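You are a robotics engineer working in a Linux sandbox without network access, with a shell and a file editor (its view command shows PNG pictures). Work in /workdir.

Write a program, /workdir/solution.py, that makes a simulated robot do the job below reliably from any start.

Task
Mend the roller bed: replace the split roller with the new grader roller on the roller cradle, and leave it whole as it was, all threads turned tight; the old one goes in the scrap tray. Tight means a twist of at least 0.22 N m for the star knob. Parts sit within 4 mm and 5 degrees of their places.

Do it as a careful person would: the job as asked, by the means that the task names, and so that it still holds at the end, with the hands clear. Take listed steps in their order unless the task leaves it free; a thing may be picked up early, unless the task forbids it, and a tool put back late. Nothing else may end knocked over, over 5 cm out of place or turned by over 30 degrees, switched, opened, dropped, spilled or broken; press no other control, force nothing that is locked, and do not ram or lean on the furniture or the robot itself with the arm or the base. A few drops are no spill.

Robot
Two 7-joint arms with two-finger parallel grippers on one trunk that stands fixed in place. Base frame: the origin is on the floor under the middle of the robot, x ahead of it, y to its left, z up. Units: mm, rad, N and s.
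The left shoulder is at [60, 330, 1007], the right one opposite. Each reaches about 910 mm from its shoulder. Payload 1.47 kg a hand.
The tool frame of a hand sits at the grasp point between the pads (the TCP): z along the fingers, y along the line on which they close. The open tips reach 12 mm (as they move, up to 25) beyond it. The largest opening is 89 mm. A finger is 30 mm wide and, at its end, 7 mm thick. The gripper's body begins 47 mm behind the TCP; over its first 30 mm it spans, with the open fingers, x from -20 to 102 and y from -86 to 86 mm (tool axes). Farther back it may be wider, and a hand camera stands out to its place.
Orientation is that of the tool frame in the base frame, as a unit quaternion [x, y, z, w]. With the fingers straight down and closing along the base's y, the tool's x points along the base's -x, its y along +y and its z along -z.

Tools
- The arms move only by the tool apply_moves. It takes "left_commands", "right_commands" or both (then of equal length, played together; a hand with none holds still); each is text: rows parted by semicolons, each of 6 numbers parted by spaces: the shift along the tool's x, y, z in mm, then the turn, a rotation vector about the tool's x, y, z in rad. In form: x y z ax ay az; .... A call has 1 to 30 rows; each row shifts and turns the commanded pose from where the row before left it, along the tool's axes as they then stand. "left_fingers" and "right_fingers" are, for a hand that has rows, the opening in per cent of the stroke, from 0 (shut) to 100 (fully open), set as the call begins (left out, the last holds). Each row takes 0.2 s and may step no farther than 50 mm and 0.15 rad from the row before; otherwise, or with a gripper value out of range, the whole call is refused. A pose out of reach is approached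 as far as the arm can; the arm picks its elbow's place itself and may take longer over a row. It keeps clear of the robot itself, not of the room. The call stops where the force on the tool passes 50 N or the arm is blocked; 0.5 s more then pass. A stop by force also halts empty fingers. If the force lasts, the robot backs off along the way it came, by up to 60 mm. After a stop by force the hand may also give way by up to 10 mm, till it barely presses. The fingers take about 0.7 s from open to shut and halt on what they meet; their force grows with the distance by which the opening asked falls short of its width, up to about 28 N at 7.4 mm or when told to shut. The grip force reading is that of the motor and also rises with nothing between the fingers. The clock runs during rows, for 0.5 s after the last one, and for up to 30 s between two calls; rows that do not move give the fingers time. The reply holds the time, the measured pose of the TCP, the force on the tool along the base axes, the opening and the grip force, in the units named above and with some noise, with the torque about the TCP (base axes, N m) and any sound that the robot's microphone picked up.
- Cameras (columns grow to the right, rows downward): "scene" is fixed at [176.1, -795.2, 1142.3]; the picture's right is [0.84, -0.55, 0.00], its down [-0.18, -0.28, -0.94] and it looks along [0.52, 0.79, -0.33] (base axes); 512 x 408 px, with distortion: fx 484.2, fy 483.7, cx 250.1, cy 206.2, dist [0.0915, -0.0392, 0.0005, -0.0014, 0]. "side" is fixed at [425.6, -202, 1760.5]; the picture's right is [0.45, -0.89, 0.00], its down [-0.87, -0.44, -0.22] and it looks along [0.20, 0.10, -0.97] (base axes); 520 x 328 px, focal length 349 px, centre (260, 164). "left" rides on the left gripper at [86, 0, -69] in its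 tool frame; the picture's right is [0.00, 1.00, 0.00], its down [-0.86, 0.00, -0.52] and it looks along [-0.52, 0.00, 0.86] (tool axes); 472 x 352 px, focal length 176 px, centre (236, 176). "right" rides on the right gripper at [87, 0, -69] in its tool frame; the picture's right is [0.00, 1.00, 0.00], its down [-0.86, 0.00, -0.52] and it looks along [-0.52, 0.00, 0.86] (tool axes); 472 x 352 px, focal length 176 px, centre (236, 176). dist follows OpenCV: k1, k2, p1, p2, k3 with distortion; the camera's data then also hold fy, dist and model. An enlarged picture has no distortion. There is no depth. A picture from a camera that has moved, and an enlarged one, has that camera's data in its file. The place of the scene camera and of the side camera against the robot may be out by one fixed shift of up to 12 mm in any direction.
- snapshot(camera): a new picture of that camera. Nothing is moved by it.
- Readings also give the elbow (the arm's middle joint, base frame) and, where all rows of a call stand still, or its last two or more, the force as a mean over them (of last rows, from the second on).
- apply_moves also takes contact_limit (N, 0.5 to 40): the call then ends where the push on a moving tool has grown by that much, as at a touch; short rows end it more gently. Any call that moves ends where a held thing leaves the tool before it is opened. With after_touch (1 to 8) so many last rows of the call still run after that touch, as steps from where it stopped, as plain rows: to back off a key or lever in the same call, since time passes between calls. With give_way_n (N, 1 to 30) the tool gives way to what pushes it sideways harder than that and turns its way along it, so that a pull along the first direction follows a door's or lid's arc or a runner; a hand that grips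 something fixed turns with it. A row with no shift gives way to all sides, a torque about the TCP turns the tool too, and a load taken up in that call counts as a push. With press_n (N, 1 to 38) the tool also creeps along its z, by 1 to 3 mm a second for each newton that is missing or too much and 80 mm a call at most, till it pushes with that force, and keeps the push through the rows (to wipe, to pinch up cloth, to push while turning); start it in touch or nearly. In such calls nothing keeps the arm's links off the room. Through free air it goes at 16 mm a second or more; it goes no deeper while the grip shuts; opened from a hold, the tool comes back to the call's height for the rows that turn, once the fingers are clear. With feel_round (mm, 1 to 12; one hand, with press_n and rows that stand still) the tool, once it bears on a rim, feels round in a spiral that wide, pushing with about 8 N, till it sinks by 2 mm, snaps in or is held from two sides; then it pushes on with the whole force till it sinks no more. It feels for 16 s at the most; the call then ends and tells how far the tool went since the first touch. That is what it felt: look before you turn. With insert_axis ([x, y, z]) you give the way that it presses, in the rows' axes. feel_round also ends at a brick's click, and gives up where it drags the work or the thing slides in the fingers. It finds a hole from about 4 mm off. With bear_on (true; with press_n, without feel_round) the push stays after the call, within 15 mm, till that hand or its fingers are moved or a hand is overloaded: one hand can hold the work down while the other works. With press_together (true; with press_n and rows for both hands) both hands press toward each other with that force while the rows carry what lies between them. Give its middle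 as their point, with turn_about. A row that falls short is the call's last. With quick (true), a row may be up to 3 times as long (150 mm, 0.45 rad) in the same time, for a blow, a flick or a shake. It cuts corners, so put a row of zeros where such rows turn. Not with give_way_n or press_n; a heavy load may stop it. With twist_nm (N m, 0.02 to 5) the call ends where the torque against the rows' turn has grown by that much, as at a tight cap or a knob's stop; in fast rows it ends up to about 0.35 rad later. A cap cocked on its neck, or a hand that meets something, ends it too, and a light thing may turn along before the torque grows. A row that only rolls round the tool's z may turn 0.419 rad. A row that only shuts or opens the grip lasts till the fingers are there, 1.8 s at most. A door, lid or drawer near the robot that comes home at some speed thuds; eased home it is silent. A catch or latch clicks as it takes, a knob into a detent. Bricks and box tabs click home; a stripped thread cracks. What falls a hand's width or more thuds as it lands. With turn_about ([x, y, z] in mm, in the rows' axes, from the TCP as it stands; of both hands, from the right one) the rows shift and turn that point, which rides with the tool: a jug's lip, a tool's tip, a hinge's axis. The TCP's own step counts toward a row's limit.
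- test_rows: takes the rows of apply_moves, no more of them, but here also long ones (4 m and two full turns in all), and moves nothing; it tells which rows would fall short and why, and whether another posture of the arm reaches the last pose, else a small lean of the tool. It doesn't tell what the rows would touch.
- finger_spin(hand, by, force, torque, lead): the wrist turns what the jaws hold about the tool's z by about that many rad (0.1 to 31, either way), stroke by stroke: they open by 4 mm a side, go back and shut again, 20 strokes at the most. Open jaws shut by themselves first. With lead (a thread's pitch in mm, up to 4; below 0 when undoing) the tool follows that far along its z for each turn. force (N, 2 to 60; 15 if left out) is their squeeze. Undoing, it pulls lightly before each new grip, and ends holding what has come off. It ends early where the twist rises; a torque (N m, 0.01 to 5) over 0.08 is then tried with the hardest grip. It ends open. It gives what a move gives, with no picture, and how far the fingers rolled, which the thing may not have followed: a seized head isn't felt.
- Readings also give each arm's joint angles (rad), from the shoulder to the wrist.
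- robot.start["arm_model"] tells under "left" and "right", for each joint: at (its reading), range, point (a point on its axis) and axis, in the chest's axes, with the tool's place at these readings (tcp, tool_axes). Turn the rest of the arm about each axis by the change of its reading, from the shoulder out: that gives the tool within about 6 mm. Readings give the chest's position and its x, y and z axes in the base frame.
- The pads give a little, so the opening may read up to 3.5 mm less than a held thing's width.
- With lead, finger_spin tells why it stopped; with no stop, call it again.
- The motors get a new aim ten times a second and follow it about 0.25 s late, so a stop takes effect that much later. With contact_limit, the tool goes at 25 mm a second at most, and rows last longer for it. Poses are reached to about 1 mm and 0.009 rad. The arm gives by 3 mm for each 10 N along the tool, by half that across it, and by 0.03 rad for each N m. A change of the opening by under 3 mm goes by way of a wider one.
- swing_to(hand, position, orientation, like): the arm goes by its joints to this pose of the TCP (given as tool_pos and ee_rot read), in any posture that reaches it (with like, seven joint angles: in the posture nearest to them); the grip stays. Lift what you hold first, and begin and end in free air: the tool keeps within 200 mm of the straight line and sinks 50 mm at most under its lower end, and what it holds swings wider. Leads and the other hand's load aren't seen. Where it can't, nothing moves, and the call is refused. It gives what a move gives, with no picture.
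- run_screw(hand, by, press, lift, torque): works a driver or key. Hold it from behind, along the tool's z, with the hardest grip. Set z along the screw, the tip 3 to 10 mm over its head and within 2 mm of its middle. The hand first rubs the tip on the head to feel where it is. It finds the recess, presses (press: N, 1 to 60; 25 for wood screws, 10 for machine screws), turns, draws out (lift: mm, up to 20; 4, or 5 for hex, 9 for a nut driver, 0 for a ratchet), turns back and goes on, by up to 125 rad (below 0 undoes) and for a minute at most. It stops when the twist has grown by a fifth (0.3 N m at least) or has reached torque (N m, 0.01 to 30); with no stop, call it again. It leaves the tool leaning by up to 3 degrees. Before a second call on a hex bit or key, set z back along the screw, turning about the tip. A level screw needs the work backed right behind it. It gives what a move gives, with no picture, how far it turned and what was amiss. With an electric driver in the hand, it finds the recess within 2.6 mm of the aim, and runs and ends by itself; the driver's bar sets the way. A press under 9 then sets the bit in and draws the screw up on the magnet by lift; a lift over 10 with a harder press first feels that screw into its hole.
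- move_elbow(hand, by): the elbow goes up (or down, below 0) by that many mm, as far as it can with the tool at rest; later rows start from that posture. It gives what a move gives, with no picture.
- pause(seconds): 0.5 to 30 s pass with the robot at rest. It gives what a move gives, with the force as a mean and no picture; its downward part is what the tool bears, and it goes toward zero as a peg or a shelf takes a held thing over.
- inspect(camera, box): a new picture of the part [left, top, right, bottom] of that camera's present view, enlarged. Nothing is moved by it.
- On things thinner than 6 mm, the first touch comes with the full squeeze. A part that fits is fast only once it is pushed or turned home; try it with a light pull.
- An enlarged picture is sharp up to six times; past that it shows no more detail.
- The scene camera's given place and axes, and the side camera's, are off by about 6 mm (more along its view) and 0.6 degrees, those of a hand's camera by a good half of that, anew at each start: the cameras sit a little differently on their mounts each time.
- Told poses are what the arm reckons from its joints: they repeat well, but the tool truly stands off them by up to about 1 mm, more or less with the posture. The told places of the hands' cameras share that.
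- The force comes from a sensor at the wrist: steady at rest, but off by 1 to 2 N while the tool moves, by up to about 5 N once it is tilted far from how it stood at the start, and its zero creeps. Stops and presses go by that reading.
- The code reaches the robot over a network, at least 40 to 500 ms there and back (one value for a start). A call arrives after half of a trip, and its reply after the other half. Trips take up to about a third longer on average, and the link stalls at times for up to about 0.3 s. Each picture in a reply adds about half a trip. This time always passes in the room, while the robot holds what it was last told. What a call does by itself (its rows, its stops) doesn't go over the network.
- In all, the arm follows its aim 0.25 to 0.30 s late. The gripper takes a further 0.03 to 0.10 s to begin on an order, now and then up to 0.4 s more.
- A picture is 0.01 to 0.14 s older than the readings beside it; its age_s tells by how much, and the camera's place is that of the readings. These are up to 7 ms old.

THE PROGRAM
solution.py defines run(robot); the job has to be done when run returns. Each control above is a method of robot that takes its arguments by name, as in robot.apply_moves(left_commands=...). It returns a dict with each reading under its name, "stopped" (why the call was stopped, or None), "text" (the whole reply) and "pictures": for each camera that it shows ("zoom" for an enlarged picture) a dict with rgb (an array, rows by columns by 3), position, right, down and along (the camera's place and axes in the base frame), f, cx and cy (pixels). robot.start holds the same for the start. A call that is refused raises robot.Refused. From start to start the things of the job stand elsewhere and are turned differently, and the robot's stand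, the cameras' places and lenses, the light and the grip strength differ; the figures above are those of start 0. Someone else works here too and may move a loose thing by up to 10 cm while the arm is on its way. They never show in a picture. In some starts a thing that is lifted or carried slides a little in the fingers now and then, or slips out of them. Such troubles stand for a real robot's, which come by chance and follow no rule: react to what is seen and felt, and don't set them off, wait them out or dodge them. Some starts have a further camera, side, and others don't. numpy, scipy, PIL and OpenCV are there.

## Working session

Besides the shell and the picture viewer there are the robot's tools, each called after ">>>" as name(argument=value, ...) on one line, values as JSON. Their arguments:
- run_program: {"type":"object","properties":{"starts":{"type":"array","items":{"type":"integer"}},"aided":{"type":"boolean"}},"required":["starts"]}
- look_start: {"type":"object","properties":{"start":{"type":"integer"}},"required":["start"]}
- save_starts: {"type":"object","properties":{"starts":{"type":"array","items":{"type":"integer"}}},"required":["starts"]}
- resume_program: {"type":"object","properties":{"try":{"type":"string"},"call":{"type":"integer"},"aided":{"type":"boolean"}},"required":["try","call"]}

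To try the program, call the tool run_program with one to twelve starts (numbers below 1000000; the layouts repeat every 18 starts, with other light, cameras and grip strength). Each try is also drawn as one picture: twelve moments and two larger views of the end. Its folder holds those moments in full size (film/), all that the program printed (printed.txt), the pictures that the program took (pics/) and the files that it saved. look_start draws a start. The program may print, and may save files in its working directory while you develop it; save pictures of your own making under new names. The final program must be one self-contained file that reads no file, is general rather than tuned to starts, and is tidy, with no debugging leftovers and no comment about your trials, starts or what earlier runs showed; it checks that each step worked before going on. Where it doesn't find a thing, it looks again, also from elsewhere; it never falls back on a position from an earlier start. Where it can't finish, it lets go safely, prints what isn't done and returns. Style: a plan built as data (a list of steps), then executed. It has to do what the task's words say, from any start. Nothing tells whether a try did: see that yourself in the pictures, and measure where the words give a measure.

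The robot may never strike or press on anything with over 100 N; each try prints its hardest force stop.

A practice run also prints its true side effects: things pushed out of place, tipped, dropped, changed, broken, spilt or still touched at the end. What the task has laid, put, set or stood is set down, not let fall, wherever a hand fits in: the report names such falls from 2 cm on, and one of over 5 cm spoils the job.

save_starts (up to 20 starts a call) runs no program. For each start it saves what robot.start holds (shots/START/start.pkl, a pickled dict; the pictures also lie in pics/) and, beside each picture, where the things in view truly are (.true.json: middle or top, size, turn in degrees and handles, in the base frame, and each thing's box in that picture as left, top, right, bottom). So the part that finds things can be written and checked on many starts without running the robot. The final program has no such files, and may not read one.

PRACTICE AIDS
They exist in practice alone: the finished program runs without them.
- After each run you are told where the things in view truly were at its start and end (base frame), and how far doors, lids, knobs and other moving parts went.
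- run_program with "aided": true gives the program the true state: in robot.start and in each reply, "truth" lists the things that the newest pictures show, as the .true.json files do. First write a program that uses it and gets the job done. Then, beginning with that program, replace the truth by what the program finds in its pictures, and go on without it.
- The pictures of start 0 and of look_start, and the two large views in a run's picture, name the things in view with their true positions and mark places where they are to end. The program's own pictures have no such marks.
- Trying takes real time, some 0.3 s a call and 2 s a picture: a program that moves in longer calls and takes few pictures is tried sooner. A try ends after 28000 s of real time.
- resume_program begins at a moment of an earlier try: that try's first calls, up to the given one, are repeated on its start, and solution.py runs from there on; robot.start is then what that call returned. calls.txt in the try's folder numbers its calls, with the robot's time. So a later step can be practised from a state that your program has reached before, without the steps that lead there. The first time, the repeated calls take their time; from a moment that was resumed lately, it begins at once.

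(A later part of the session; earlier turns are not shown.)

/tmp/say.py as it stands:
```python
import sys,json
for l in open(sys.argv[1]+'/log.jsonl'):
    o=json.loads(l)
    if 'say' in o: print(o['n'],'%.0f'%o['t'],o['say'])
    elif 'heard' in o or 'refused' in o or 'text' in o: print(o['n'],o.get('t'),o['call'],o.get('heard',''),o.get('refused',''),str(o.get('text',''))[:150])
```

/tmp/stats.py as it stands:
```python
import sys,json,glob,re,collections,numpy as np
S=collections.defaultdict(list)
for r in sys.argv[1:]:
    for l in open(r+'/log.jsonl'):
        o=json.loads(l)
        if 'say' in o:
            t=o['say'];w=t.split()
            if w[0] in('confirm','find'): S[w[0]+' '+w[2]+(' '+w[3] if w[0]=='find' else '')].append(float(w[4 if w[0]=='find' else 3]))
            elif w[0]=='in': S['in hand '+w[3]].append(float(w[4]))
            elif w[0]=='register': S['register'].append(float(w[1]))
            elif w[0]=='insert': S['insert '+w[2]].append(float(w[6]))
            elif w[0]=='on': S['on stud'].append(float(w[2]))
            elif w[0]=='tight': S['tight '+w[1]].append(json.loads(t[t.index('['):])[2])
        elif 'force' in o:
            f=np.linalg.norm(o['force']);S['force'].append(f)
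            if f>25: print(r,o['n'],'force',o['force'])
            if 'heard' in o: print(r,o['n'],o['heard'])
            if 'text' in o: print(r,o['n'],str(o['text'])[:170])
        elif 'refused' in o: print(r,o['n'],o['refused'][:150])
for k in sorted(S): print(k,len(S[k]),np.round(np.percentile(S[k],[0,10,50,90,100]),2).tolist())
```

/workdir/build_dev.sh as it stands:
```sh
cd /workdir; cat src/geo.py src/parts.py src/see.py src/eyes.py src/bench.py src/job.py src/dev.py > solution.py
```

>>> run_program(starts=[36,38,43,44,46,50,51,53])

```text
start 36: the program ran to its end; ended at 1289 s after 538 calls; force stops 0; side effects: none; picture: runs/023_start36/film.png
truly, at the start (base frame, mm): grader roller middle [670.0, 40.0, 785.0], turned -90.0 degrees; grader roller middle [670.0, -20.0, 785.0], turned -90.0 degrees; grader roller middle [736.0, 220.0, 785.0], turned -90.0 degrees; grader roller middle [670.0, -140.0, 785.0], turned -90.0 degrees; keeper bar middle [592.0, -50.0, 800.0], turned -90.0 degrees; keeper bar middle [748.0, -50.0, 800.0], turned -90.0 degrees; star knob middle [592.0, -50.0, 822.0], turned -90.0 degrees; star knob middle [748.0, -50.0, 822.0], turned -90.0 degrees; split roller middle [670.0, -80.0, 785.0], turned -90.0 degrees; scrap tray top [670.0, -390.0, 744.0], turned -90.0 degrees; roller cradle middle [735.0, 260.0, 765.0], turned -90.0 degrees
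truly, at the end (base frame, mm): grader roller middle [670.0, 40.0, 785.0], turned -90.0 degrees; grader roller middle [670.0, -20.0, 785.0], turned -90.0 degrees; grader roller middle [671.0, -80.0, 785.0], turned -90.0 degrees; grader roller middle [670.0, -140.0, 785.0], turned -90.0 degrees; keeper bar middle [592.0, -50.0, 800.0], turned 90.0 degrees; keeper bar middle [748.0, -51.0, 800.0], turned -90.0 degrees; star knob middle [592.0, -50.0, 822.0], turned 18.0 degrees; star knob middle [748.0, -50.0, 822.0], turned -61.0 degrees; split roller middle [672.0, -384.0, 769.0], turned -90.0 degrees; scrap tray top [670.0, -390.0, 744.0], turned -90.0 degrees; scrap tray middle [670.0, -390.0, 760.0], turned -90.0 degrees
Setback: the near bar slipped out of the fingers.
The roller bed is mended.

start 38: the program ran to its end; ended at 1153 s after 505 calls; force stops 0; side effects: none; picture: runs/023_start38/film.png
truly, at the start (base frame, mm): grader roller middle [670.0, 140.0, 785.0], turned -90.0 degrees; grader roller middle [670.0, 80.0, 785.0], turned -90.0 degrees; grader roller middle [705.0, 255.0, 785.0], turned -88.0 degrees; grader roller middle [670.0, -40.0, 785.0], turned -90.0 degrees; keeper bar middle [592.0, 50.0, 800.0], turned -90.0 degrees; keeper bar middle [748.0, 50.0, 800.0], turned -90.0 degrees; star knob middle [592.0, 50.0, 822.0], turned -90.0 degrees; star knob middle [748.0, 50.0, 822.0], turned -90.0 degrees; split roller middle [670.0, 20.0, 785.0], turned -90.0 degrees; scrap tray top [670.0, -290.0, 744.0], turned -90.0 degrees; scrap tray middle [670.0, -290.0, 760.0], turned -90.0 degrees; roller cradle middle [703.0, 296.0, 765.0], turned -88.0 degrees
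truly, at the end (base frame, mm): grader roller middle [670.0, 140.0, 785.0], turned -90.0 degrees; grader roller middle [670.0, 80.0, 785.0], turned -90.0 degrees; grader roller middle [670.0, 20.0, 785.0], turned -90.0 degrees; grader roller middle [670.0, -40.0, 785.0], turned -90.0 degrees; keeper bar middle [592.0, 50.0, 800.0], turned -90.0 degrees; keeper bar middle [749.0, 50.0, 800.0], turned -90.0 degrees; star knob middle [592.0, 50.0, 822.0], turned -66.0 degrees; star knob middle [748.0, 50.0, 822.0], turned -51.0 degrees; split roller middle [672.0, -295.0, 769.0], turned -90.0 degrees; scrap tray top [670.0, -290.0, 744.0], turned -90.0 degrees; scrap tray middle [670.0, -290.0, 760.0], turned -90.0 degrees; roller cradle middle [703.0, 296.0, 765.0], turned -88.0 degrees
Setback: the near bar slipped out of the fingers.
The roller bed is mended.

start 43: the program ran to its end; ended at 733 s after 343 calls; force stops 0; side effects: none; picture: runs/023_start43/film.png
truly, at the start (base frame, mm): grader roller middle [720.0, 240.0, 785.0], turned -90.0 degrees; grader roller middle [720.0, 180.0, 785.0], turned -90.0 degrees; grader roller middle [684.0, 429.0, 785.0], turned -91.0 degrees; grader roller middle [720.0, 60.0, 785.0], turned -90.0 degrees; keeper bar middle [642.0, 150.0, 800.0], turned -90.0 degrees; keeper bar middle [798.0, 150.0, 800.0], turned -90.0 degrees; star knob middle [642.0, 150.0, 822.0], turned -90.0 degrees; star knob middle [798.0, 150.0, 822.0], turned -90.0 degrees; split roller middle [720.0, 120.0, 785.0], turned -90.0 degrees; scrap tray top [720.0, -190.0, 744.0], turned -90.0 degrees
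truly, at the end (base frame, mm): grader roller middle [720.0, 240.0, 785.0], turned -90.0 degrees; grader roller middle [720.0, 180.0, 785.0], turned -90.0 degrees; grader roller middle [721.0, 120.0, 785.0], turned -90.0 degrees; grader roller middle [720.0, 60.0, 785.0], turned -90.0 degrees; keeper bar middle [708.0, -89.0, 750.0], turned 0.0 degrees; keeper bar middle [798.0, 149.0, 800.0], turned -90.0 degrees; star knob middle [655.0, 354.0, 752.0], turned 168.0 degrees; star knob middle [837.0, 343.0, 752.0], turned -174.0 degrees; split roller middle [722.0, -184.0, 769.0], turned -90.0 degrees; scrap tray top [720.0, -190.0, 744.0], turned -90.0 degrees; roller cradle middle [685.0, 470.0, 765.0], turned -91.0 degrees
Setback: the far bar slipped out of the fingers.
Stopped: no hand can get at the far bar. Not done: put the far keeper bar back; put the near keeper bar back; screw the far star knob on tight; screw the near star knob on tight

start 44: the program ran to its end; ended at 1340 s after 668 calls; force stops 0; side effects: none; picture: runs/023_start44/film.png
truly, at the start (base frame, mm): grader roller middle [670.0, 190.0, 785.0], turned -90.0 degrees; grader roller middle [670.0, 130.0, 785.0], turned -90.0 degrees; grader roller middle [720.0, 308.0, 785.0], turned -97.0 degrees; grader roller middle [670.0, 10.0, 785.0], turned -90.0 degrees; keeper bar middle [592.0, 100.0, 800.0], turned -90.0 degrees; keeper bar middle [748.0, 100.0, 800.0], turned -90.0 degrees; star knob middle [592.0, 100.0, 822.0], turned -90.0 degrees; star knob middle [748.0, 100.0, 822.0], turned -90.0 degrees; split roller middle [670.0, 70.0, 785.0], turned -90.0 degrees; scrap tray top [670.0, -240.0, 744.0], turned -90.0 degrees
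truly, at the end (base frame, mm): grader roller middle [670.0, 190.0, 785.0], turned -90.0 degrees; grader roller middle [670.0, 129.0, 785.0], turned -90.0 degrees; grader roller middle [670.0, 70.0, 785.0], turned -90.0 degrees; grader roller middle [670.0, 10.0, 785.0], turned -90.0 degrees; keeper bar middle [592.0, 101.0, 800.0], turned -90.0 degrees; keeper bar middle [748.0, 101.0, 800.0], turned -90.0 degrees; star knob middle [592.0, 100.0, 822.0], turned 116.0 degrees; star knob middle [748.0, 100.0, 822.0], turned 41.0 degrees; split roller middle [673.0, -235.0, 769.0], turned -91.0 degrees; scrap tray top [670.0, -240.0, 744.0], turned -90.0 degrees; roller cradle middle [725.0, 349.0, 765.0], turned -97.0 degrees; scrap tray middle [670.0, -240.0, 760.0], turned -90.0 degrees
Setback: the far knob slipped out of the fingers.
Setback: the near bar slipped out of the fingers.
The roller bed is mended.

start 46: the program ran to its end; ended at 955 s after 481 calls; force stops 0; side effects: none; picture: runs/023_start46/film.png
truly, at the start (base frame, mm): grader roller middle [670.0, 240.0, 785.0], turned -90.0 degrees; grader roller middle [670.0, 180.0, 785.0], turned -90.0 degrees; grader roller middle [730.0, 442.0, 785.0], turned -127.0 degrees; grader roller middle [670.0, 60.0, 785.0], turned -90.0 degrees; keeper bar middle [592.0, 150.0, 800.0], turned -90.0 degrees; keeper bar middle [748.0, 150.0, 800.0], turned -90.0 degrees; star knob middle [592.0, 150.0, 822.0], turned -90.0 degrees; star knob middle [748.0, 150.0, 822.0], turned -90.0 degrees; split roller middle [670.0, 120.0, 785.0], turned -90.0 degrees; scrap tray top [670.0, -190.0, 744.0], turned -90.0 degrees; scrap tray middle [670.0, -190.0, 760.0], turned -90.0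 degrees
truly, at the end (base frame, mm): grader roller middle [670.0, 240.0, 785.0], turned -90.0 degrees; grader roller middle [670.0, 180.0, 785.0], turned -90.0 degrees; grader roller middle [671.0, 120.0, 785.0], turned -90.0 degrees; grader roller middle [670.0, 60.0, 785.0], turned -90.0 degrees; keeper bar middle [592.0, 150.0, 800.0], turned -90.0 degrees; keeper bar middle [749.0, 151.0, 800.0], turned -90.0 degrees; star knob middle [592.0, 150.0, 822.0], turned 15.0 degrees; star knob middle [748.0, 150.0, 822.0], turned 0.0 degrees; split roller middle [672.0, -190.0, 769.0], turned -90.0 degrees; scrap tray top [670.0, -190.0, 744.0], turned -90.0 degrees; roller cradle middle [754.0, 474.0, 765.0], turned -127.0 degrees
The roller bed is mended.

start 50: the program ran to its end; ended at 1115 s after 554 calls; force stops 0; side effects: none; picture: runs/023_start50/film.png
truly, at the start (base frame, mm): grader roller middle [670.0, 90.0, 785.0], turned -90.0 degrees; grader roller middle [670.0, 30.0, 785.0], turned -90.0 degrees; grader roller middle [636.0, 204.0, 785.0], turned -84.0 degrees; grader roller middle [670.0, -90.0, 785.0], turned -90.0 degrees; keeper bar middle [592.0, 0.0, 800.0], turned -90.0 degrees; keeper bar middle [748.0, 0.0, 800.0], turned -90.0 degrees; star knob middle [592.0, 0.0, 822.0], turned -90.0 degrees; star knob middle [748.0, 0.0, 822.0], turned -90.0 degrees; split roller middle [670.0, -30.0, 785.0], turned -90.0 degrees; scrap tray top [670.0, -340.0, 744.0], turned -90.0 degrees; roller cradle middle [632.0, 245.0, 765.0], turned -84.0 degrees
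truly, at the end (base frame, mm): grader roller middle [670.0, 90.0, 785.0], turned -90.0 degrees; grader roller middle [670.0, 30.0, 785.0], turned -90.0 degrees; grader roller middle [671.0, -30.0, 785.0], turned -90.0 degrees; grader roller middle [670.0, -90.0, 785.0], turned -90.0 degrees; keeper bar middle [592.0, -1.0, 800.0], turned 90.0 degrees; keeper bar middle [749.0, 1.0, 800.0], turned -90.0 degrees; star knob middle [592.0, 0.0, 822.0], turned -135.0 degrees; star knob middle [748.0, 0.0, 822.0], turned -28.0 degrees; split roller middle [672.0, -336.0, 769.0], turned -90.0 degrees; scrap tray top [670.0, -340.0, 744.0], turned -90.0 degrees; scrap tray middle [670.0, -340.0, 760.0], turned -90.0 degrees; roller cradle middle [632.0, 245.0, 765.0], turned -84.0 degrees
Setback: the near bar slipped out of the fingers.
The roller bed is mended.

start 51: the program ran to its end; ended at 1053 s after 538 calls; force stops 0; side effects: none; picture: runs/023_start51/film.png
truly, at the start (base frame, mm): grader roller middle [670.0, 90.0, 785.0], turned -90.0 degrees; grader roller middle [670.0, 30.0, 785.0], turned -90.0 degrees; grader roller middle [672.0, 274.0, 785.0], turned -53.0 degrees; grader roller middle [670.0, -90.0, 785.0], turned -90.0 degrees; keeper bar middle [592.0, 0.0, 800.0], turned -90.0 degrees; keeper bar middle [748.0, 0.0, 800.0], turned -90.0 degrees; star knob middle [592.0, 0.0, 822.0], turned -90.0 degrees; star knob middle [748.0, 0.0, 822.0], turned -90.0 degrees; split roller middle [670.0, -30.0, 785.0], turned -90.0 degrees; scrap tray top [670.0, -340.0, 744.0], turned -90.0 degrees; scrap tray middle [670.0, -340.0, 760.0], turned -90.0 degrees
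truly, at the end (base frame, mm): grader roller middle [670.0, 90.0, 785.0], turned -90.0 degrees; grader roller middle [670.0, 29.0, 785.0], turned -90.0 degrees; grader roller middle [670.0, -31.0, 785.0], turned -90.0 degrees; grader roller middle [670.0, -90.0, 785.0], turned -90.0 degrees; keeper bar middle [592.0, 0.0, 800.0], turned -90.0 degrees; keeper bar middle [748.0, 1.0, 800.0], turned -90.0 degrees; star knob middle [592.0, 0.0, 822.0], turned -137.0 degrees; star knob middle [748.0, 0.0, 822.0], turned -57.0 degrees; split roller middle [671.0, -330.0, 769.0], turned -90.0 degrees; scrap tray top [670.0, -340.0, 744.0], turned -90.0 degrees; scrap tray middle [670.0, -340.0, 760.0], turned -90.0 degrees; roller cradle middle [648.0, 307.0, 765.0], turned -53.0 degrees
The roller bed is mended.

start 53: the program ran to its end; ended at 1163 s after 507 calls; force stops 0; side effects: none; picture: runs/023_start53/film.png
truly, at the start (base frame, mm): grader roller middle [670.0, 140.0, 785.0], turned -90.0 degrees; grader roller middle [670.0, 80.0, 785.0], turned -90.0 degrees; grader roller middle [632.0, 334.0, 785.0], turned -115.0 degrees; grader roller middle [670.0, -40.0, 785.0], turned -90.0 degrees; keeper bar middle [592.0, 50.0, 800.0], turned -90.0 degrees; keeper bar middle [748.0, 50.0, 800.0], turned -90.0 degrees; star knob middle [592.0, 50.0, 822.0], turned -90.0 degrees; star knob middle [748.0, 50.0, 822.0], turned -90.0 degrees; split roller middle [670.0, 20.0, 785.0], turned -90.0 degrees; scrap tray top [670.0, -290.0, 744.0], turned -90.0 degrees; roller cradle middle [649.0, 371.0, 765.0], turned -115.0 degrees
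truly, at the end (base frame, mm): grader roller middle [670.0, 140.0, 785.0], turned -90.0 degrees; grader roller middle [670.0, 79.0, 785.0], turned -90.0 degrees; grader roller middle [670.0, 20.0, 785.0], turned -90.0 degrees; grader roller middle [670.0, -40.0, 785.0], turned -90.0 degrees; keeper bar middle [592.0, 50.0, 800.0], turned -90.0 degrees; keeper bar middle [748.0, 51.0, 800.0], turned -90.0 degrees; star knob middle [592.0, 50.0, 822.0], turned -52.0 degrees; star knob middle [748.0, 50.0, 822.0], turned -35.0 degrees; split roller middle [672.0, -294.0, 769.0], turned -90.0 degrees; scrap tray top [670.0, -290.0, 744.0], turned -90.0 degrees; roller cradle middle [649.0, 371.0, 765.0], turned -115.0 degrees; scrap tray middle [670.0, -290.0, 760.0], turned -90.0 degrees
Setback: the far bar slipped out of the fingers.
The roller bed is mended.
```

```bash
cd /workdir; cp solution.py /workdir/view/solution_023.py; ls runs/023_start43; head -5 runs/023_start43/calls.txt; for s in 36 38 43 44 50 53; do echo == $s; grep -n -i "left the\|held thing" runs/023_start$s/calls.txt | cut -c1-300; done; tail -32 runs/023_start43/calls.txt | cut -c1-220
```

```text
calls.txt
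film
film.png
pics
printed.txt
solution.py
1 3.9 s swing_to
2 5.3 s pause
3 5.5 s snapshot
4 9.8 s swing_to
5 11.1 s pause
== 36
== 38
== 43
== 44
== 50
== 53
312 666.3 s apply_moves
313 667.8 s apply_moves
314 670.6 s apply_moves
315 672.2 s apply_moves
316 676.3 s apply_moves
317 677.6 s pause
318 678.0 s snapshot
319 679.7 s apply_moves
320 683.9 s apply_moves
321 685.1 s apply_moves
322 686.8 s apply_moves
323 689.1 s apply_moves
324 691.1 s apply_moves
325 692.5 s apply_moves
326 693.8 s pause
327 694.0 s snapshot
328 695.6 s apply_moves
329 699.1 s swing_to
330 700.8 s apply_moves
331 702.1 s pause
332 702.4 s snapshot
333 710.7 s apply_moves
334 712.0 s pause
335 712.3 s snapshot
336 715.1 s apply_moves
337 716.4 s pause
338 716.7 s snapshot
339 719.6 s apply_moves
340 720.9 s pause
341 721.2 s snapshot
342 730.4 s apply_moves
343 732.4 s swing_to
```

View /workdir/runs/023_start43/film.png

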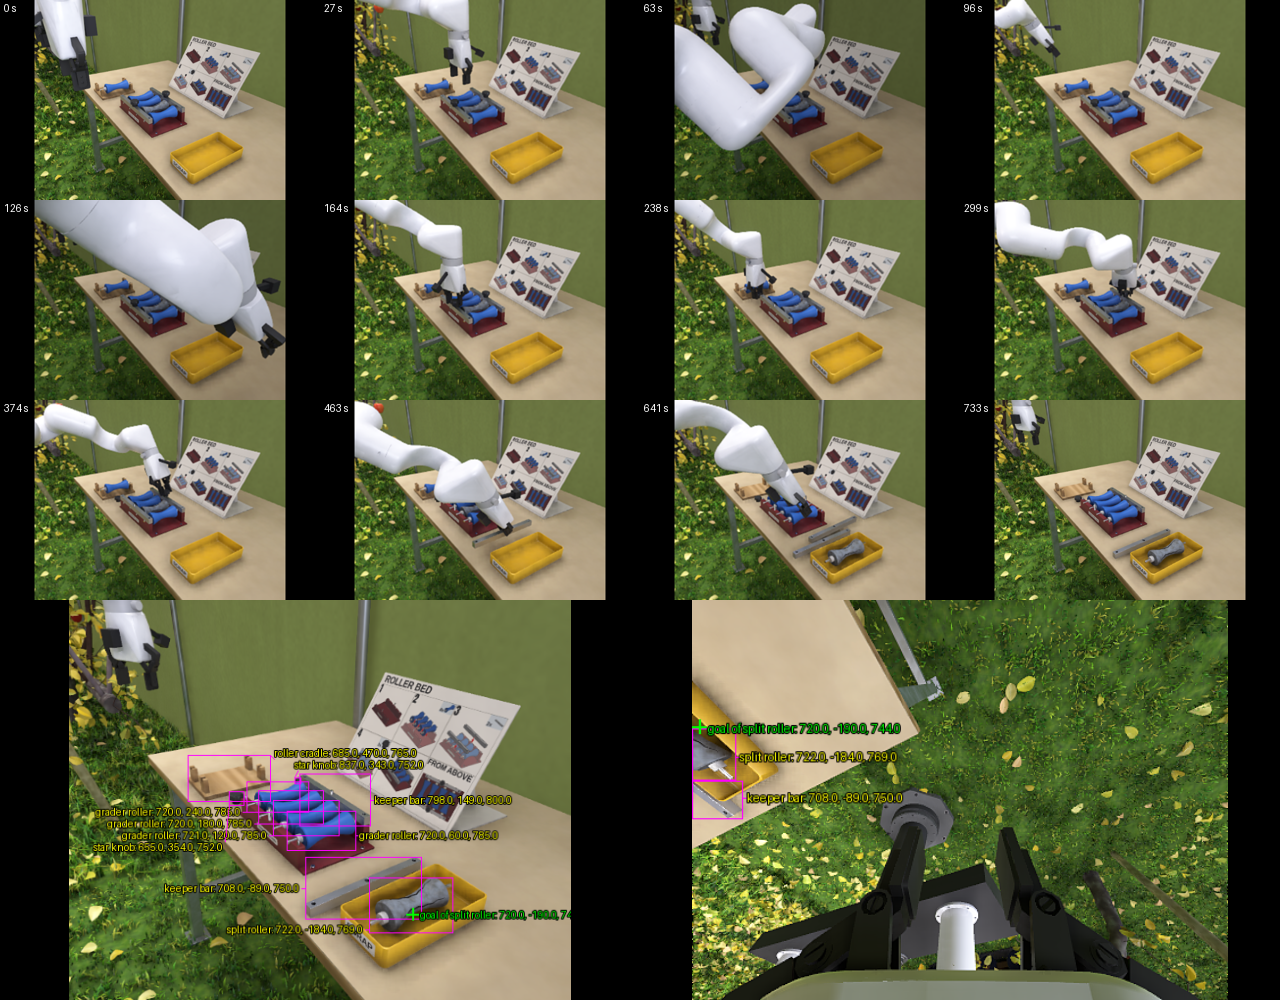

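```bash
cd /workdir; sh build_dev.sh; python3 -m py_compile solution.py
```

```text
(no output)
```

>>> run_program(starts=[43,36,50], aided=true)

```text
start 43: the program ran to its end; ended at 1316 s after 629 calls; force stops 0; side effects: none; picture: runs/024_start43/film.png
truly, at the start (base frame, mm): grader roller middle [720.0, 240.0, 785.0], turned -90.0 degrees; grader roller middle [720.0, 180.0, 785.0], turned -90.0 degrees; grader roller middle [684.0, 429.0, 785.0], turned -91.0 degrees; grader roller middle [720.0, 60.0, 785.0], turned -90.0 degrees; keeper bar middle [642.0, 150.0, 800.0], turned -90.0 degrees; keeper bar middle [798.0, 150.0, 800.0], turned -90.0 degrees; star knob middle [642.0, 150.0, 822.0], turned -90.0 degrees; star knob middle [798.0, 150.0, 822.0], turned -90.0 degrees; split roller middle [720.0, 120.0, 785.0], turned -90.0 degrees; scrap tray top [720.0, -190.0, 744.0], turned -90.0 degrees
truly, at the end (base frame, mm): grader roller middle [720.0, 240.0, 785.0], turned -90.0 degrees; grader roller middle [720.0, 180.0, 785.0], turned -90.0 degrees; grader roller middle [720.0, 120.0, 785.0], turned -90.0 degrees; grader roller middle [720.0, 60.0, 785.0], turned -90.0 degrees; keeper bar middle [642.0, 151.0, 800.0], turned -90.0 degrees; keeper bar middle [798.0, 151.0, 800.0], turned -90.0 degrees; star knob middle [642.0, 150.0, 822.0], turned -124.0 degrees; star knob middle [798.0, 150.0, 822.0], turned -82.0 degrees; split roller middle [722.0, -197.0, 769.0], turned -90.0 degrees; scrap tray top [720.0, -190.0, 744.0], turned -90.0 degrees; roller cradle middle [685.0, 470.0, 765.0], turned -91.0 degrees
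Setback: the far bar does not go into its seat.
The roller bed is mended.

start 36: the program ran to its end; ended at 1152 s after 483 calls; force stops 0; side effects: none; picture: runs/024_start36/film.png
truly, at the start (base frame, mm): grader roller middle [670.0, 40.0, 785.0], turned -90.0 degrees; grader roller middle [670.0, -20.0, 785.0], turned -90.0 degrees; grader roller middle [736.0, 220.0, 785.0], turned -90.0 degrees; grader roller middle [670.0, -140.0, 785.0], turned -90.0 degrees; keeper bar middle [592.0, -50.0, 800.0], turned -90.0 degrees; keeper bar middle [748.0, -50.0, 800.0], turned -90.0 degrees; star knob middle [592.0, -50.0, 822.0], turned -90.0 degrees; star knob middle [748.0, -50.0, 822.0], turned -90.0 degrees; split roller middle [670.0, -80.0, 785.0], turned -90.0 degrees; scrap tray top [670.0, -390.0, 744.0], turned -90.0 degrees; roller cradle middle [735.0, 260.0, 765.0], turned -90.0 degrees
truly, at the end (base frame, mm): grader roller middle [670.0, 40.0, 785.0], turned -90.0 degrees; grader roller middle [671.0, -19.0, 785.0], turned -90.0 degrees; grader roller middle [670.0, -80.0, 785.0], turned -90.0 degrees; grader roller middle [670.0, -140.0, 785.0], turned -90.0 degrees; keeper bar middle [593.0, -49.0, 800.0], turned -90.0 degrees; keeper bar middle [748.0, -50.0, 800.0], turned -90.0 degrees; star knob middle [592.0, -50.0, 822.0], turned -5.0 degrees; star knob middle [748.0, -50.0, 822.0], turned -102.0 degrees; split roller middle [671.0, -395.0, 769.0], turned -90.0 degrees; scrap tray top [670.0, -390.0, 744.0], turned -90.0 degrees; scrap tray middle [670.0, -390.0, 760.0], turned -90.0 degrees
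The roller bed is mended.

start 50: the program ran to its end; ended at 1101 s after 543 calls; force stops 0; side effects: none; picture: runs/024_start50/film.png
truly, at the start (base frame, mm): grader roller middle [670.0, 90.0, 785.0], turned -90.0 degrees; grader roller middle [670.0, 30.0, 785.0], turned -90.0 degrees; grader roller middle [636.0, 204.0, 785.0], turned -84.0 degrees; grader roller middle [670.0, -90.0, 785.0], turned -90.0 degrees; keeper bar middle [592.0, 0.0, 800.0], turned -90.0 degrees; keeper bar middle [748.0, 0.0, 800.0], turned -90.0 degrees; star knob middle [592.0, 0.0, 822.0], turned -90.0 degrees; star knob middle [748.0, 0.0, 822.0], turned -90.0 degrees; split roller middle [670.0, -30.0, 785.0], turned -90.0 degrees; scrap tray top [670.0, -340.0, 744.0], turned -90.0 degrees; roller cradle middle [632.0, 245.0, 765.0], turned -84.0 degrees
truly, at the end (base frame, mm): grader roller middle [670.0, 90.0, 785.0], turned -90.0 degrees; grader roller middle [671.0, 31.0, 785.0], turned -90.0 degrees; grader roller middle [671.0, -30.0, 785.0], turned -90.0 degrees; grader roller middle [670.0, -90.0, 785.0], turned -90.0 degrees; keeper bar middle [592.0, 0.0, 800.0], turned -90.0 degrees; keeper bar middle [748.0, 1.0, 800.0], turned -90.0 degrees; star knob middle [592.0, 0.0, 822.0], turned 2.0 degrees; star knob middle [748.0, 0.0, 822.0], turned -38.0 degrees; split roller middle [673.0, -346.0, 769.0], turned -90.0 degrees; scrap tray top [670.0, -340.0, 744.0], turned -90.0 degrees; scrap tray middle [670.0, -340.0, 760.0], turned -90.0 degrees; roller cradle middle [632.0, 245.0, 765.0], turned -84.0 degrees
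Setback: the far bar slipped out of the fingers.
Setback: the fingers did not get round the far bar.
The roller bed is mended.
```

```bash
cd /workdir; python3 /tmp/say.py runs/024_start43 | cut -c1-190 | awk '/STEP put the far/{f=1} /STEP put the near/{f=0} f{print}'; echo; python3 /tmp/say.py runs/024_start50 | cut -c1-190 | grep -B8 -A26 "slipped"; python3 /tmp/stats.py runs/024_start*
```

```text
292 623 STEP put the far keeper bar back
296 629 confirm far bar 0.78 [799.12, -42.5, 750.19] 0.02
304 647 in hand far bar -0.0 [-0.02, 0.0, -16.58] -0.02
304 647 register 0.83 [-0.5, -0.19, -0.49] [0.33, -0.69, 0.0]
308 654 insert far bar 0 0 left 29.05 [-0.7, 0.0, -0.8]
312 658 in hand far bar -0.0 [0.0, 0.0, -8.47] -0.05
312 658 register 0.81 [-0.08, 0.14, -0.36] [-0.17, -0.87, 0.0]
316 666 insert far bar 0 0 left 28.85 [-1.1, 0.5, -0.7]
320 670 in hand far bar -0.0 [0.01, 0.0, -16.39] -0.03
320 670 register 0.82 [-0.04, -0.09, -0.63] [-0.25, -0.73, 0.0]
324 677 insert far bar 1.5 0 left 28.95 [-0.3, 0.2, -0.7]
329 682 in hand far bar -0.0 [0.05, 0.0, -8.52] -0.01
329 682 register 0.82 [0.02, 0.1, -0.49] [-0.29, -0.82, 0.0]
333 690 insert far bar -1.5 0 left 29.15 [-1.0, 0.1, -1.1]
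337 694 in hand far bar -0.0 [-0.04, 0.0, -16.55] -0.02
337 694 register 0.83 [0.04, 0.01, -0.7] [-0.27, -0.72, 0.0]
341 701 insert far bar 0 1.5 left 29.05 [-0.9, 0.0, -0.7]
346 706 in hand far bar -0.0 [0.07, 0.0, -17.18] 0.02
346 706 register 0.82 [-0.16, 0.12, -0.58] [-0.23, -0.71, 0.0]
350 714 insert far bar 0 -1.5 left 29.4 [-1.0, 0.3, -1.3]
351 715 SETBACK the far bar does not go into its seat
356 723 in hand far bar 0.12 [0.01, 0.0, -3.32] -0.11
364 738 find far bar 1 0.41 [831.44, -42.39, 755.53] [0.02, 0.0, 1.0] 0.06
373 756 confirm split roller 0.49 [722.37, -197.46, 769.18] -0.13
373 756 confirm scrap tray 0.73 [720.58, -190.77, 760.84] -0.21
373 756 confirm near bar 0.82 [707.61, -90.87, 750.03] -0.01
373 756 find far bar 3 0.82 [717.05, -42.32, 749.97] [0.0, 0.02, 1.0] 0.12
379 773 find split roller 1 0.8 [723.22, -195.96, 766.41] [-0.01, 0.0, 1.0] -0.15
388 791 confirm scrap tray 0.76 [721.0, -189.62, 760.55] -0.08
388 791 confirm near bar 0.83 [707.75, -90.23, 749.92] 0.07
388 791 confirm far bar 0.81 [717.31, -41.37, 749.85] 0.04
388 791 find split roller 3 0.69 [722.64, -196.63, 768.56] [0.0, 0.0, 1.0] 0.03
394 810 confirm far bar 0.81 [717.02, -42.11, 750.21] 0.06
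403 830 in hand far bar 0.74 [0.97, 0.0, 0.7] 0.93
403 830 register 0.81 [0.14, -0.26, -0.58] [-0.39, -0.59, 0.0]
407 839 insert far bar 0 0 left 5.19 [-4.3, 1.4, 7.7]
411 844 in hand far bar 0.76 [0.19, 0.0, 0.66] -0.15
411 844 register 0.81 [-0.03, 0.05, -0.6] [-0.25, -0.85, 0.0]
415 853 insert far bar 0 0 left 8.95 [0.3, -0.4, 0.1]
419 858 in hand far bar 0.75 [-0.33, 0.0, -0.81] 0.35
419 858 register 0.81 [-0.08, -0.29, -0.72] [-0.27, -0.8, 0.0]
423 867 insert far bar 1.5 0 left 8.04 [-0.8, -1.6, -0.3]
427 872 in hand far bar 0.75 [0.1, 0.0, 0.66] 0.66
427 872 register 0.79 [0.18, 0.46, -0.7] [-0.35, -1.09, 0.0]
431 881 insert far bar -1.5 0 left 5.5 [0.4, 0.9, -2.9]
436 888 in hand far bar 0.75 [0.21, 0.0, 0.65] 0.34
436 888 register 0.81 [-0.05, -0.2, -0.78] [-0.17, -0.63, 0.0]
440 896 insert far bar 0 1.5 left 2.19 [1.2, -0.5, 4.2]
445 904 confirm far bar 0.55 [798.22, 150.54, 800.12] 89.75

271 536 STEP put the new roller in the bed
276 544 confirm new roller 0.81 [635.12, 204.22, 784.69] 5.45
286 564 in hand new roller 0.69 [-0.11, 0.0, -3.36] -0.18
286 564 register 0.69 [0.15, -0.01, -0.68] [0.0, 0.0, 0.0]
288 569 insert new roller 0 0 left 0.09 [0.0, -0.4, -1.4]
293 574 confirm new roller 0.79 [671.13, -30.45, 785.5] -0.2
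293 574 STEP put the far keeper bar back
298 585 confirm far bar 0.88 [746.79, -191.7, 750.04] -0.45
303 596 SETBACK the far bar slipped out of the fingers
307 601 find far bar 1 0.87 [747.27, -191.48, 750.26] [0.01, -0.0, 1.0] -1.28
316 619 confirm split roller 0.59 [672.44, -345.53, 769.15] -0.48
316 619 confirm scrap tray 0.85 [670.44, -340.07, 760.84] -0.09
316 619 confirm near knob 0.74 [593.02, -239.33, 752.22] -101.94
316 619 confirm near bar 0.91 [656.89, -444.1, 750.4] -0.17
316 619 confirm far knob 0.81 [800.21, -143.77, 751.56] -0.94
316 619 find far bar 3 0.91 [747.37, -191.86, 749.05] [0.0, -0.02, 1.0] -1.14
320 630 confirm far bar 0.86 [746.89, -191.96, 750.01] -1.33
325 641 SETBACK the fingers did not get round the far bar
329 645 find far bar 1 0.86 [764.69, -230.89, 750.26] [0.0, 0.0, 1.0] -2.32
338 662 confirm split roller 0.65 [672.35, -345.3, 768.09] -0.55
338 662 confirm scrap tray 0.88 [670.26, -339.42, 760.45] -0.16
338 662 confirm near knob 0.75 [592.4, -239.39, 752.49] -101.96
338 662 confirm near bar 0.9 [657.0, -443.83, 750.32] -0.28
338 662 confirm far knob 0.83 [799.97, -143.62, 751.9] -1.04
338 662 find far bar 3 0.91 [764.74, -230.69, 749.6] [-0.0, -0.01, 1.0] -2.11
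341 673 confirm far bar 0.86 [764.59, -230.6, 750.03] -2.31
348 689 in hand far bar 0.71 [-0.51, 0.0, -2.24] -0.09
348 689 register 0.84 [-0.44, -0.17, -0.14] [-0.01, 0.04, 0.0]
350 694 insert far bar 0 0 left 0.66 [0.2, 0.4, 1.8]
355 700 confirm far bar 0.61 [748.06, 0.38, 800.06] 89.76
355 700 STEP put the near keeper bar back
358 706 confirm near bar 0.86 [656.5, -444.72, 749.83] -0.32
367 728 in hand near bar 0.74 [-0.31, 0.0, -0.38] 0.59
367 728 register 0.8 [0.17, 0.37, -0.49] [-0.45, -0.13, 0.0]
369 733 insert near bar 0 0 left 0.16 [0.2, -0.2, -2.4]
runs/024_start36 66 ['right hand out of reach, approached as far as the arm can: row 1']
confirm bar 26 [0.55, 0.62, 0.84, 0.88, 0.91]
confirm knob 16 [0.73, 0.74, 0.77, 0.8, 0.83]
confirm roller 12 [0.49, 0.6, 0.74, 0.81, 0.82]
confirm tray 4 [0.73, 0.74, 0.8, 0.87, 0.88]
find bar 1 3 [0.41, 0.5, 0.86, 0.87, 0.87]
find bar 3 3 [0.82, 0.84, 0.91, 0.91, 0.91]
find roller 1 4 [0.8, 0.81, 0.84, 0.86, 0.86]
find roller 2 3 [0.49, 0.56, 0.82, 0.84, 0.84]
find roller 3 4 [0.69, 0.74, 0.84, 0.87, 0.88]
find tray 1 6 [0.66, 0.67, 0.76, 0.86, 0.88]
find tray 2 3 [0.72, 0.72, 0.72, 0.76, 0.77]
find tray 3 3 [0.75, 0.76, 0.81, 0.84, 0.85]
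force 1307 [0.0, 0.36, 0.91, 3.77, 17.24]
in hand bar 23 [0.0, 0.0, 0.71, 0.75, 0.76]
in hand knob 14 [0.49, 0.53, 0.63, 0.69, 0.71]
in hand roller 6 [0.49, 0.5, 0.55, 0.7, 0.71]
insert bar 16 [-0.2, 0.05, 6.77, 29.1, 29.4]
insert roller 3 [-0.18, -0.13, 0.09, 0.29, 0.34]
on stud 6 [-1.57, -1.36, -0.86, -0.5, -0.36]
register 41 [0.6, 0.77, 0.81, 0.85, 0.88]
tight True 6 [-0.5, -0.44, -0.33, -0.16, -0.1]
```

```bash
cd /workdir; ls; ls runs | tail -30; wc -l src/*.py; cat build_final.sh build_dev.sh
```

```text
__pycache__
build_aided.sh
build_dev.sh
build_final.sh
data.py
kin.py
lab.py
lib0.py
lib1.py
main.py
pics
runs
shots
sol_aided.py
solution.py
src
start0
t1.py
t2.py
view
vis0.py
021_start17
021_start2
021_start3
021_start6
021_start7
021_start8
021_start9
022_start0
022_start10
022_start12
022_start14
022_start15
022_start16
022_start17
022_start2
022_start4
022_start7
022_start8
022_start9
023_start36
023_start38
023_start43
023_start44
023_start46
023_start50
023_start51
023_start53
024_start36
024_start43
024_start50
  273 src/bench.py
   34 src/dev.py
   39 src/drops.py
  189 src/eyes.py
   52 src/eyes_truth.py
  195 src/geo.py
    6 src/head.py
  556 src/job.py
  251 src/parts.py
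   16 src/push.py
  205 src/see.py
   21 src/slips.py
 1837 total
cd /workdir; cat src/head.py src/geo.py src/parts.py src/see.py src/eyes.py src/bench.py src/job.py | grep -v 'SPY\.say' > solution.py
python3 -m py_compile solution.py && grep -c SPY solution.py; awk 'length>120{print FILENAME": "FNR": "length}' solution.py
cd /workdir; cat src/geo.py src/parts.py src/see.py src/eyes.py src/bench.py src/job.py src/dev.py > solution.py
```

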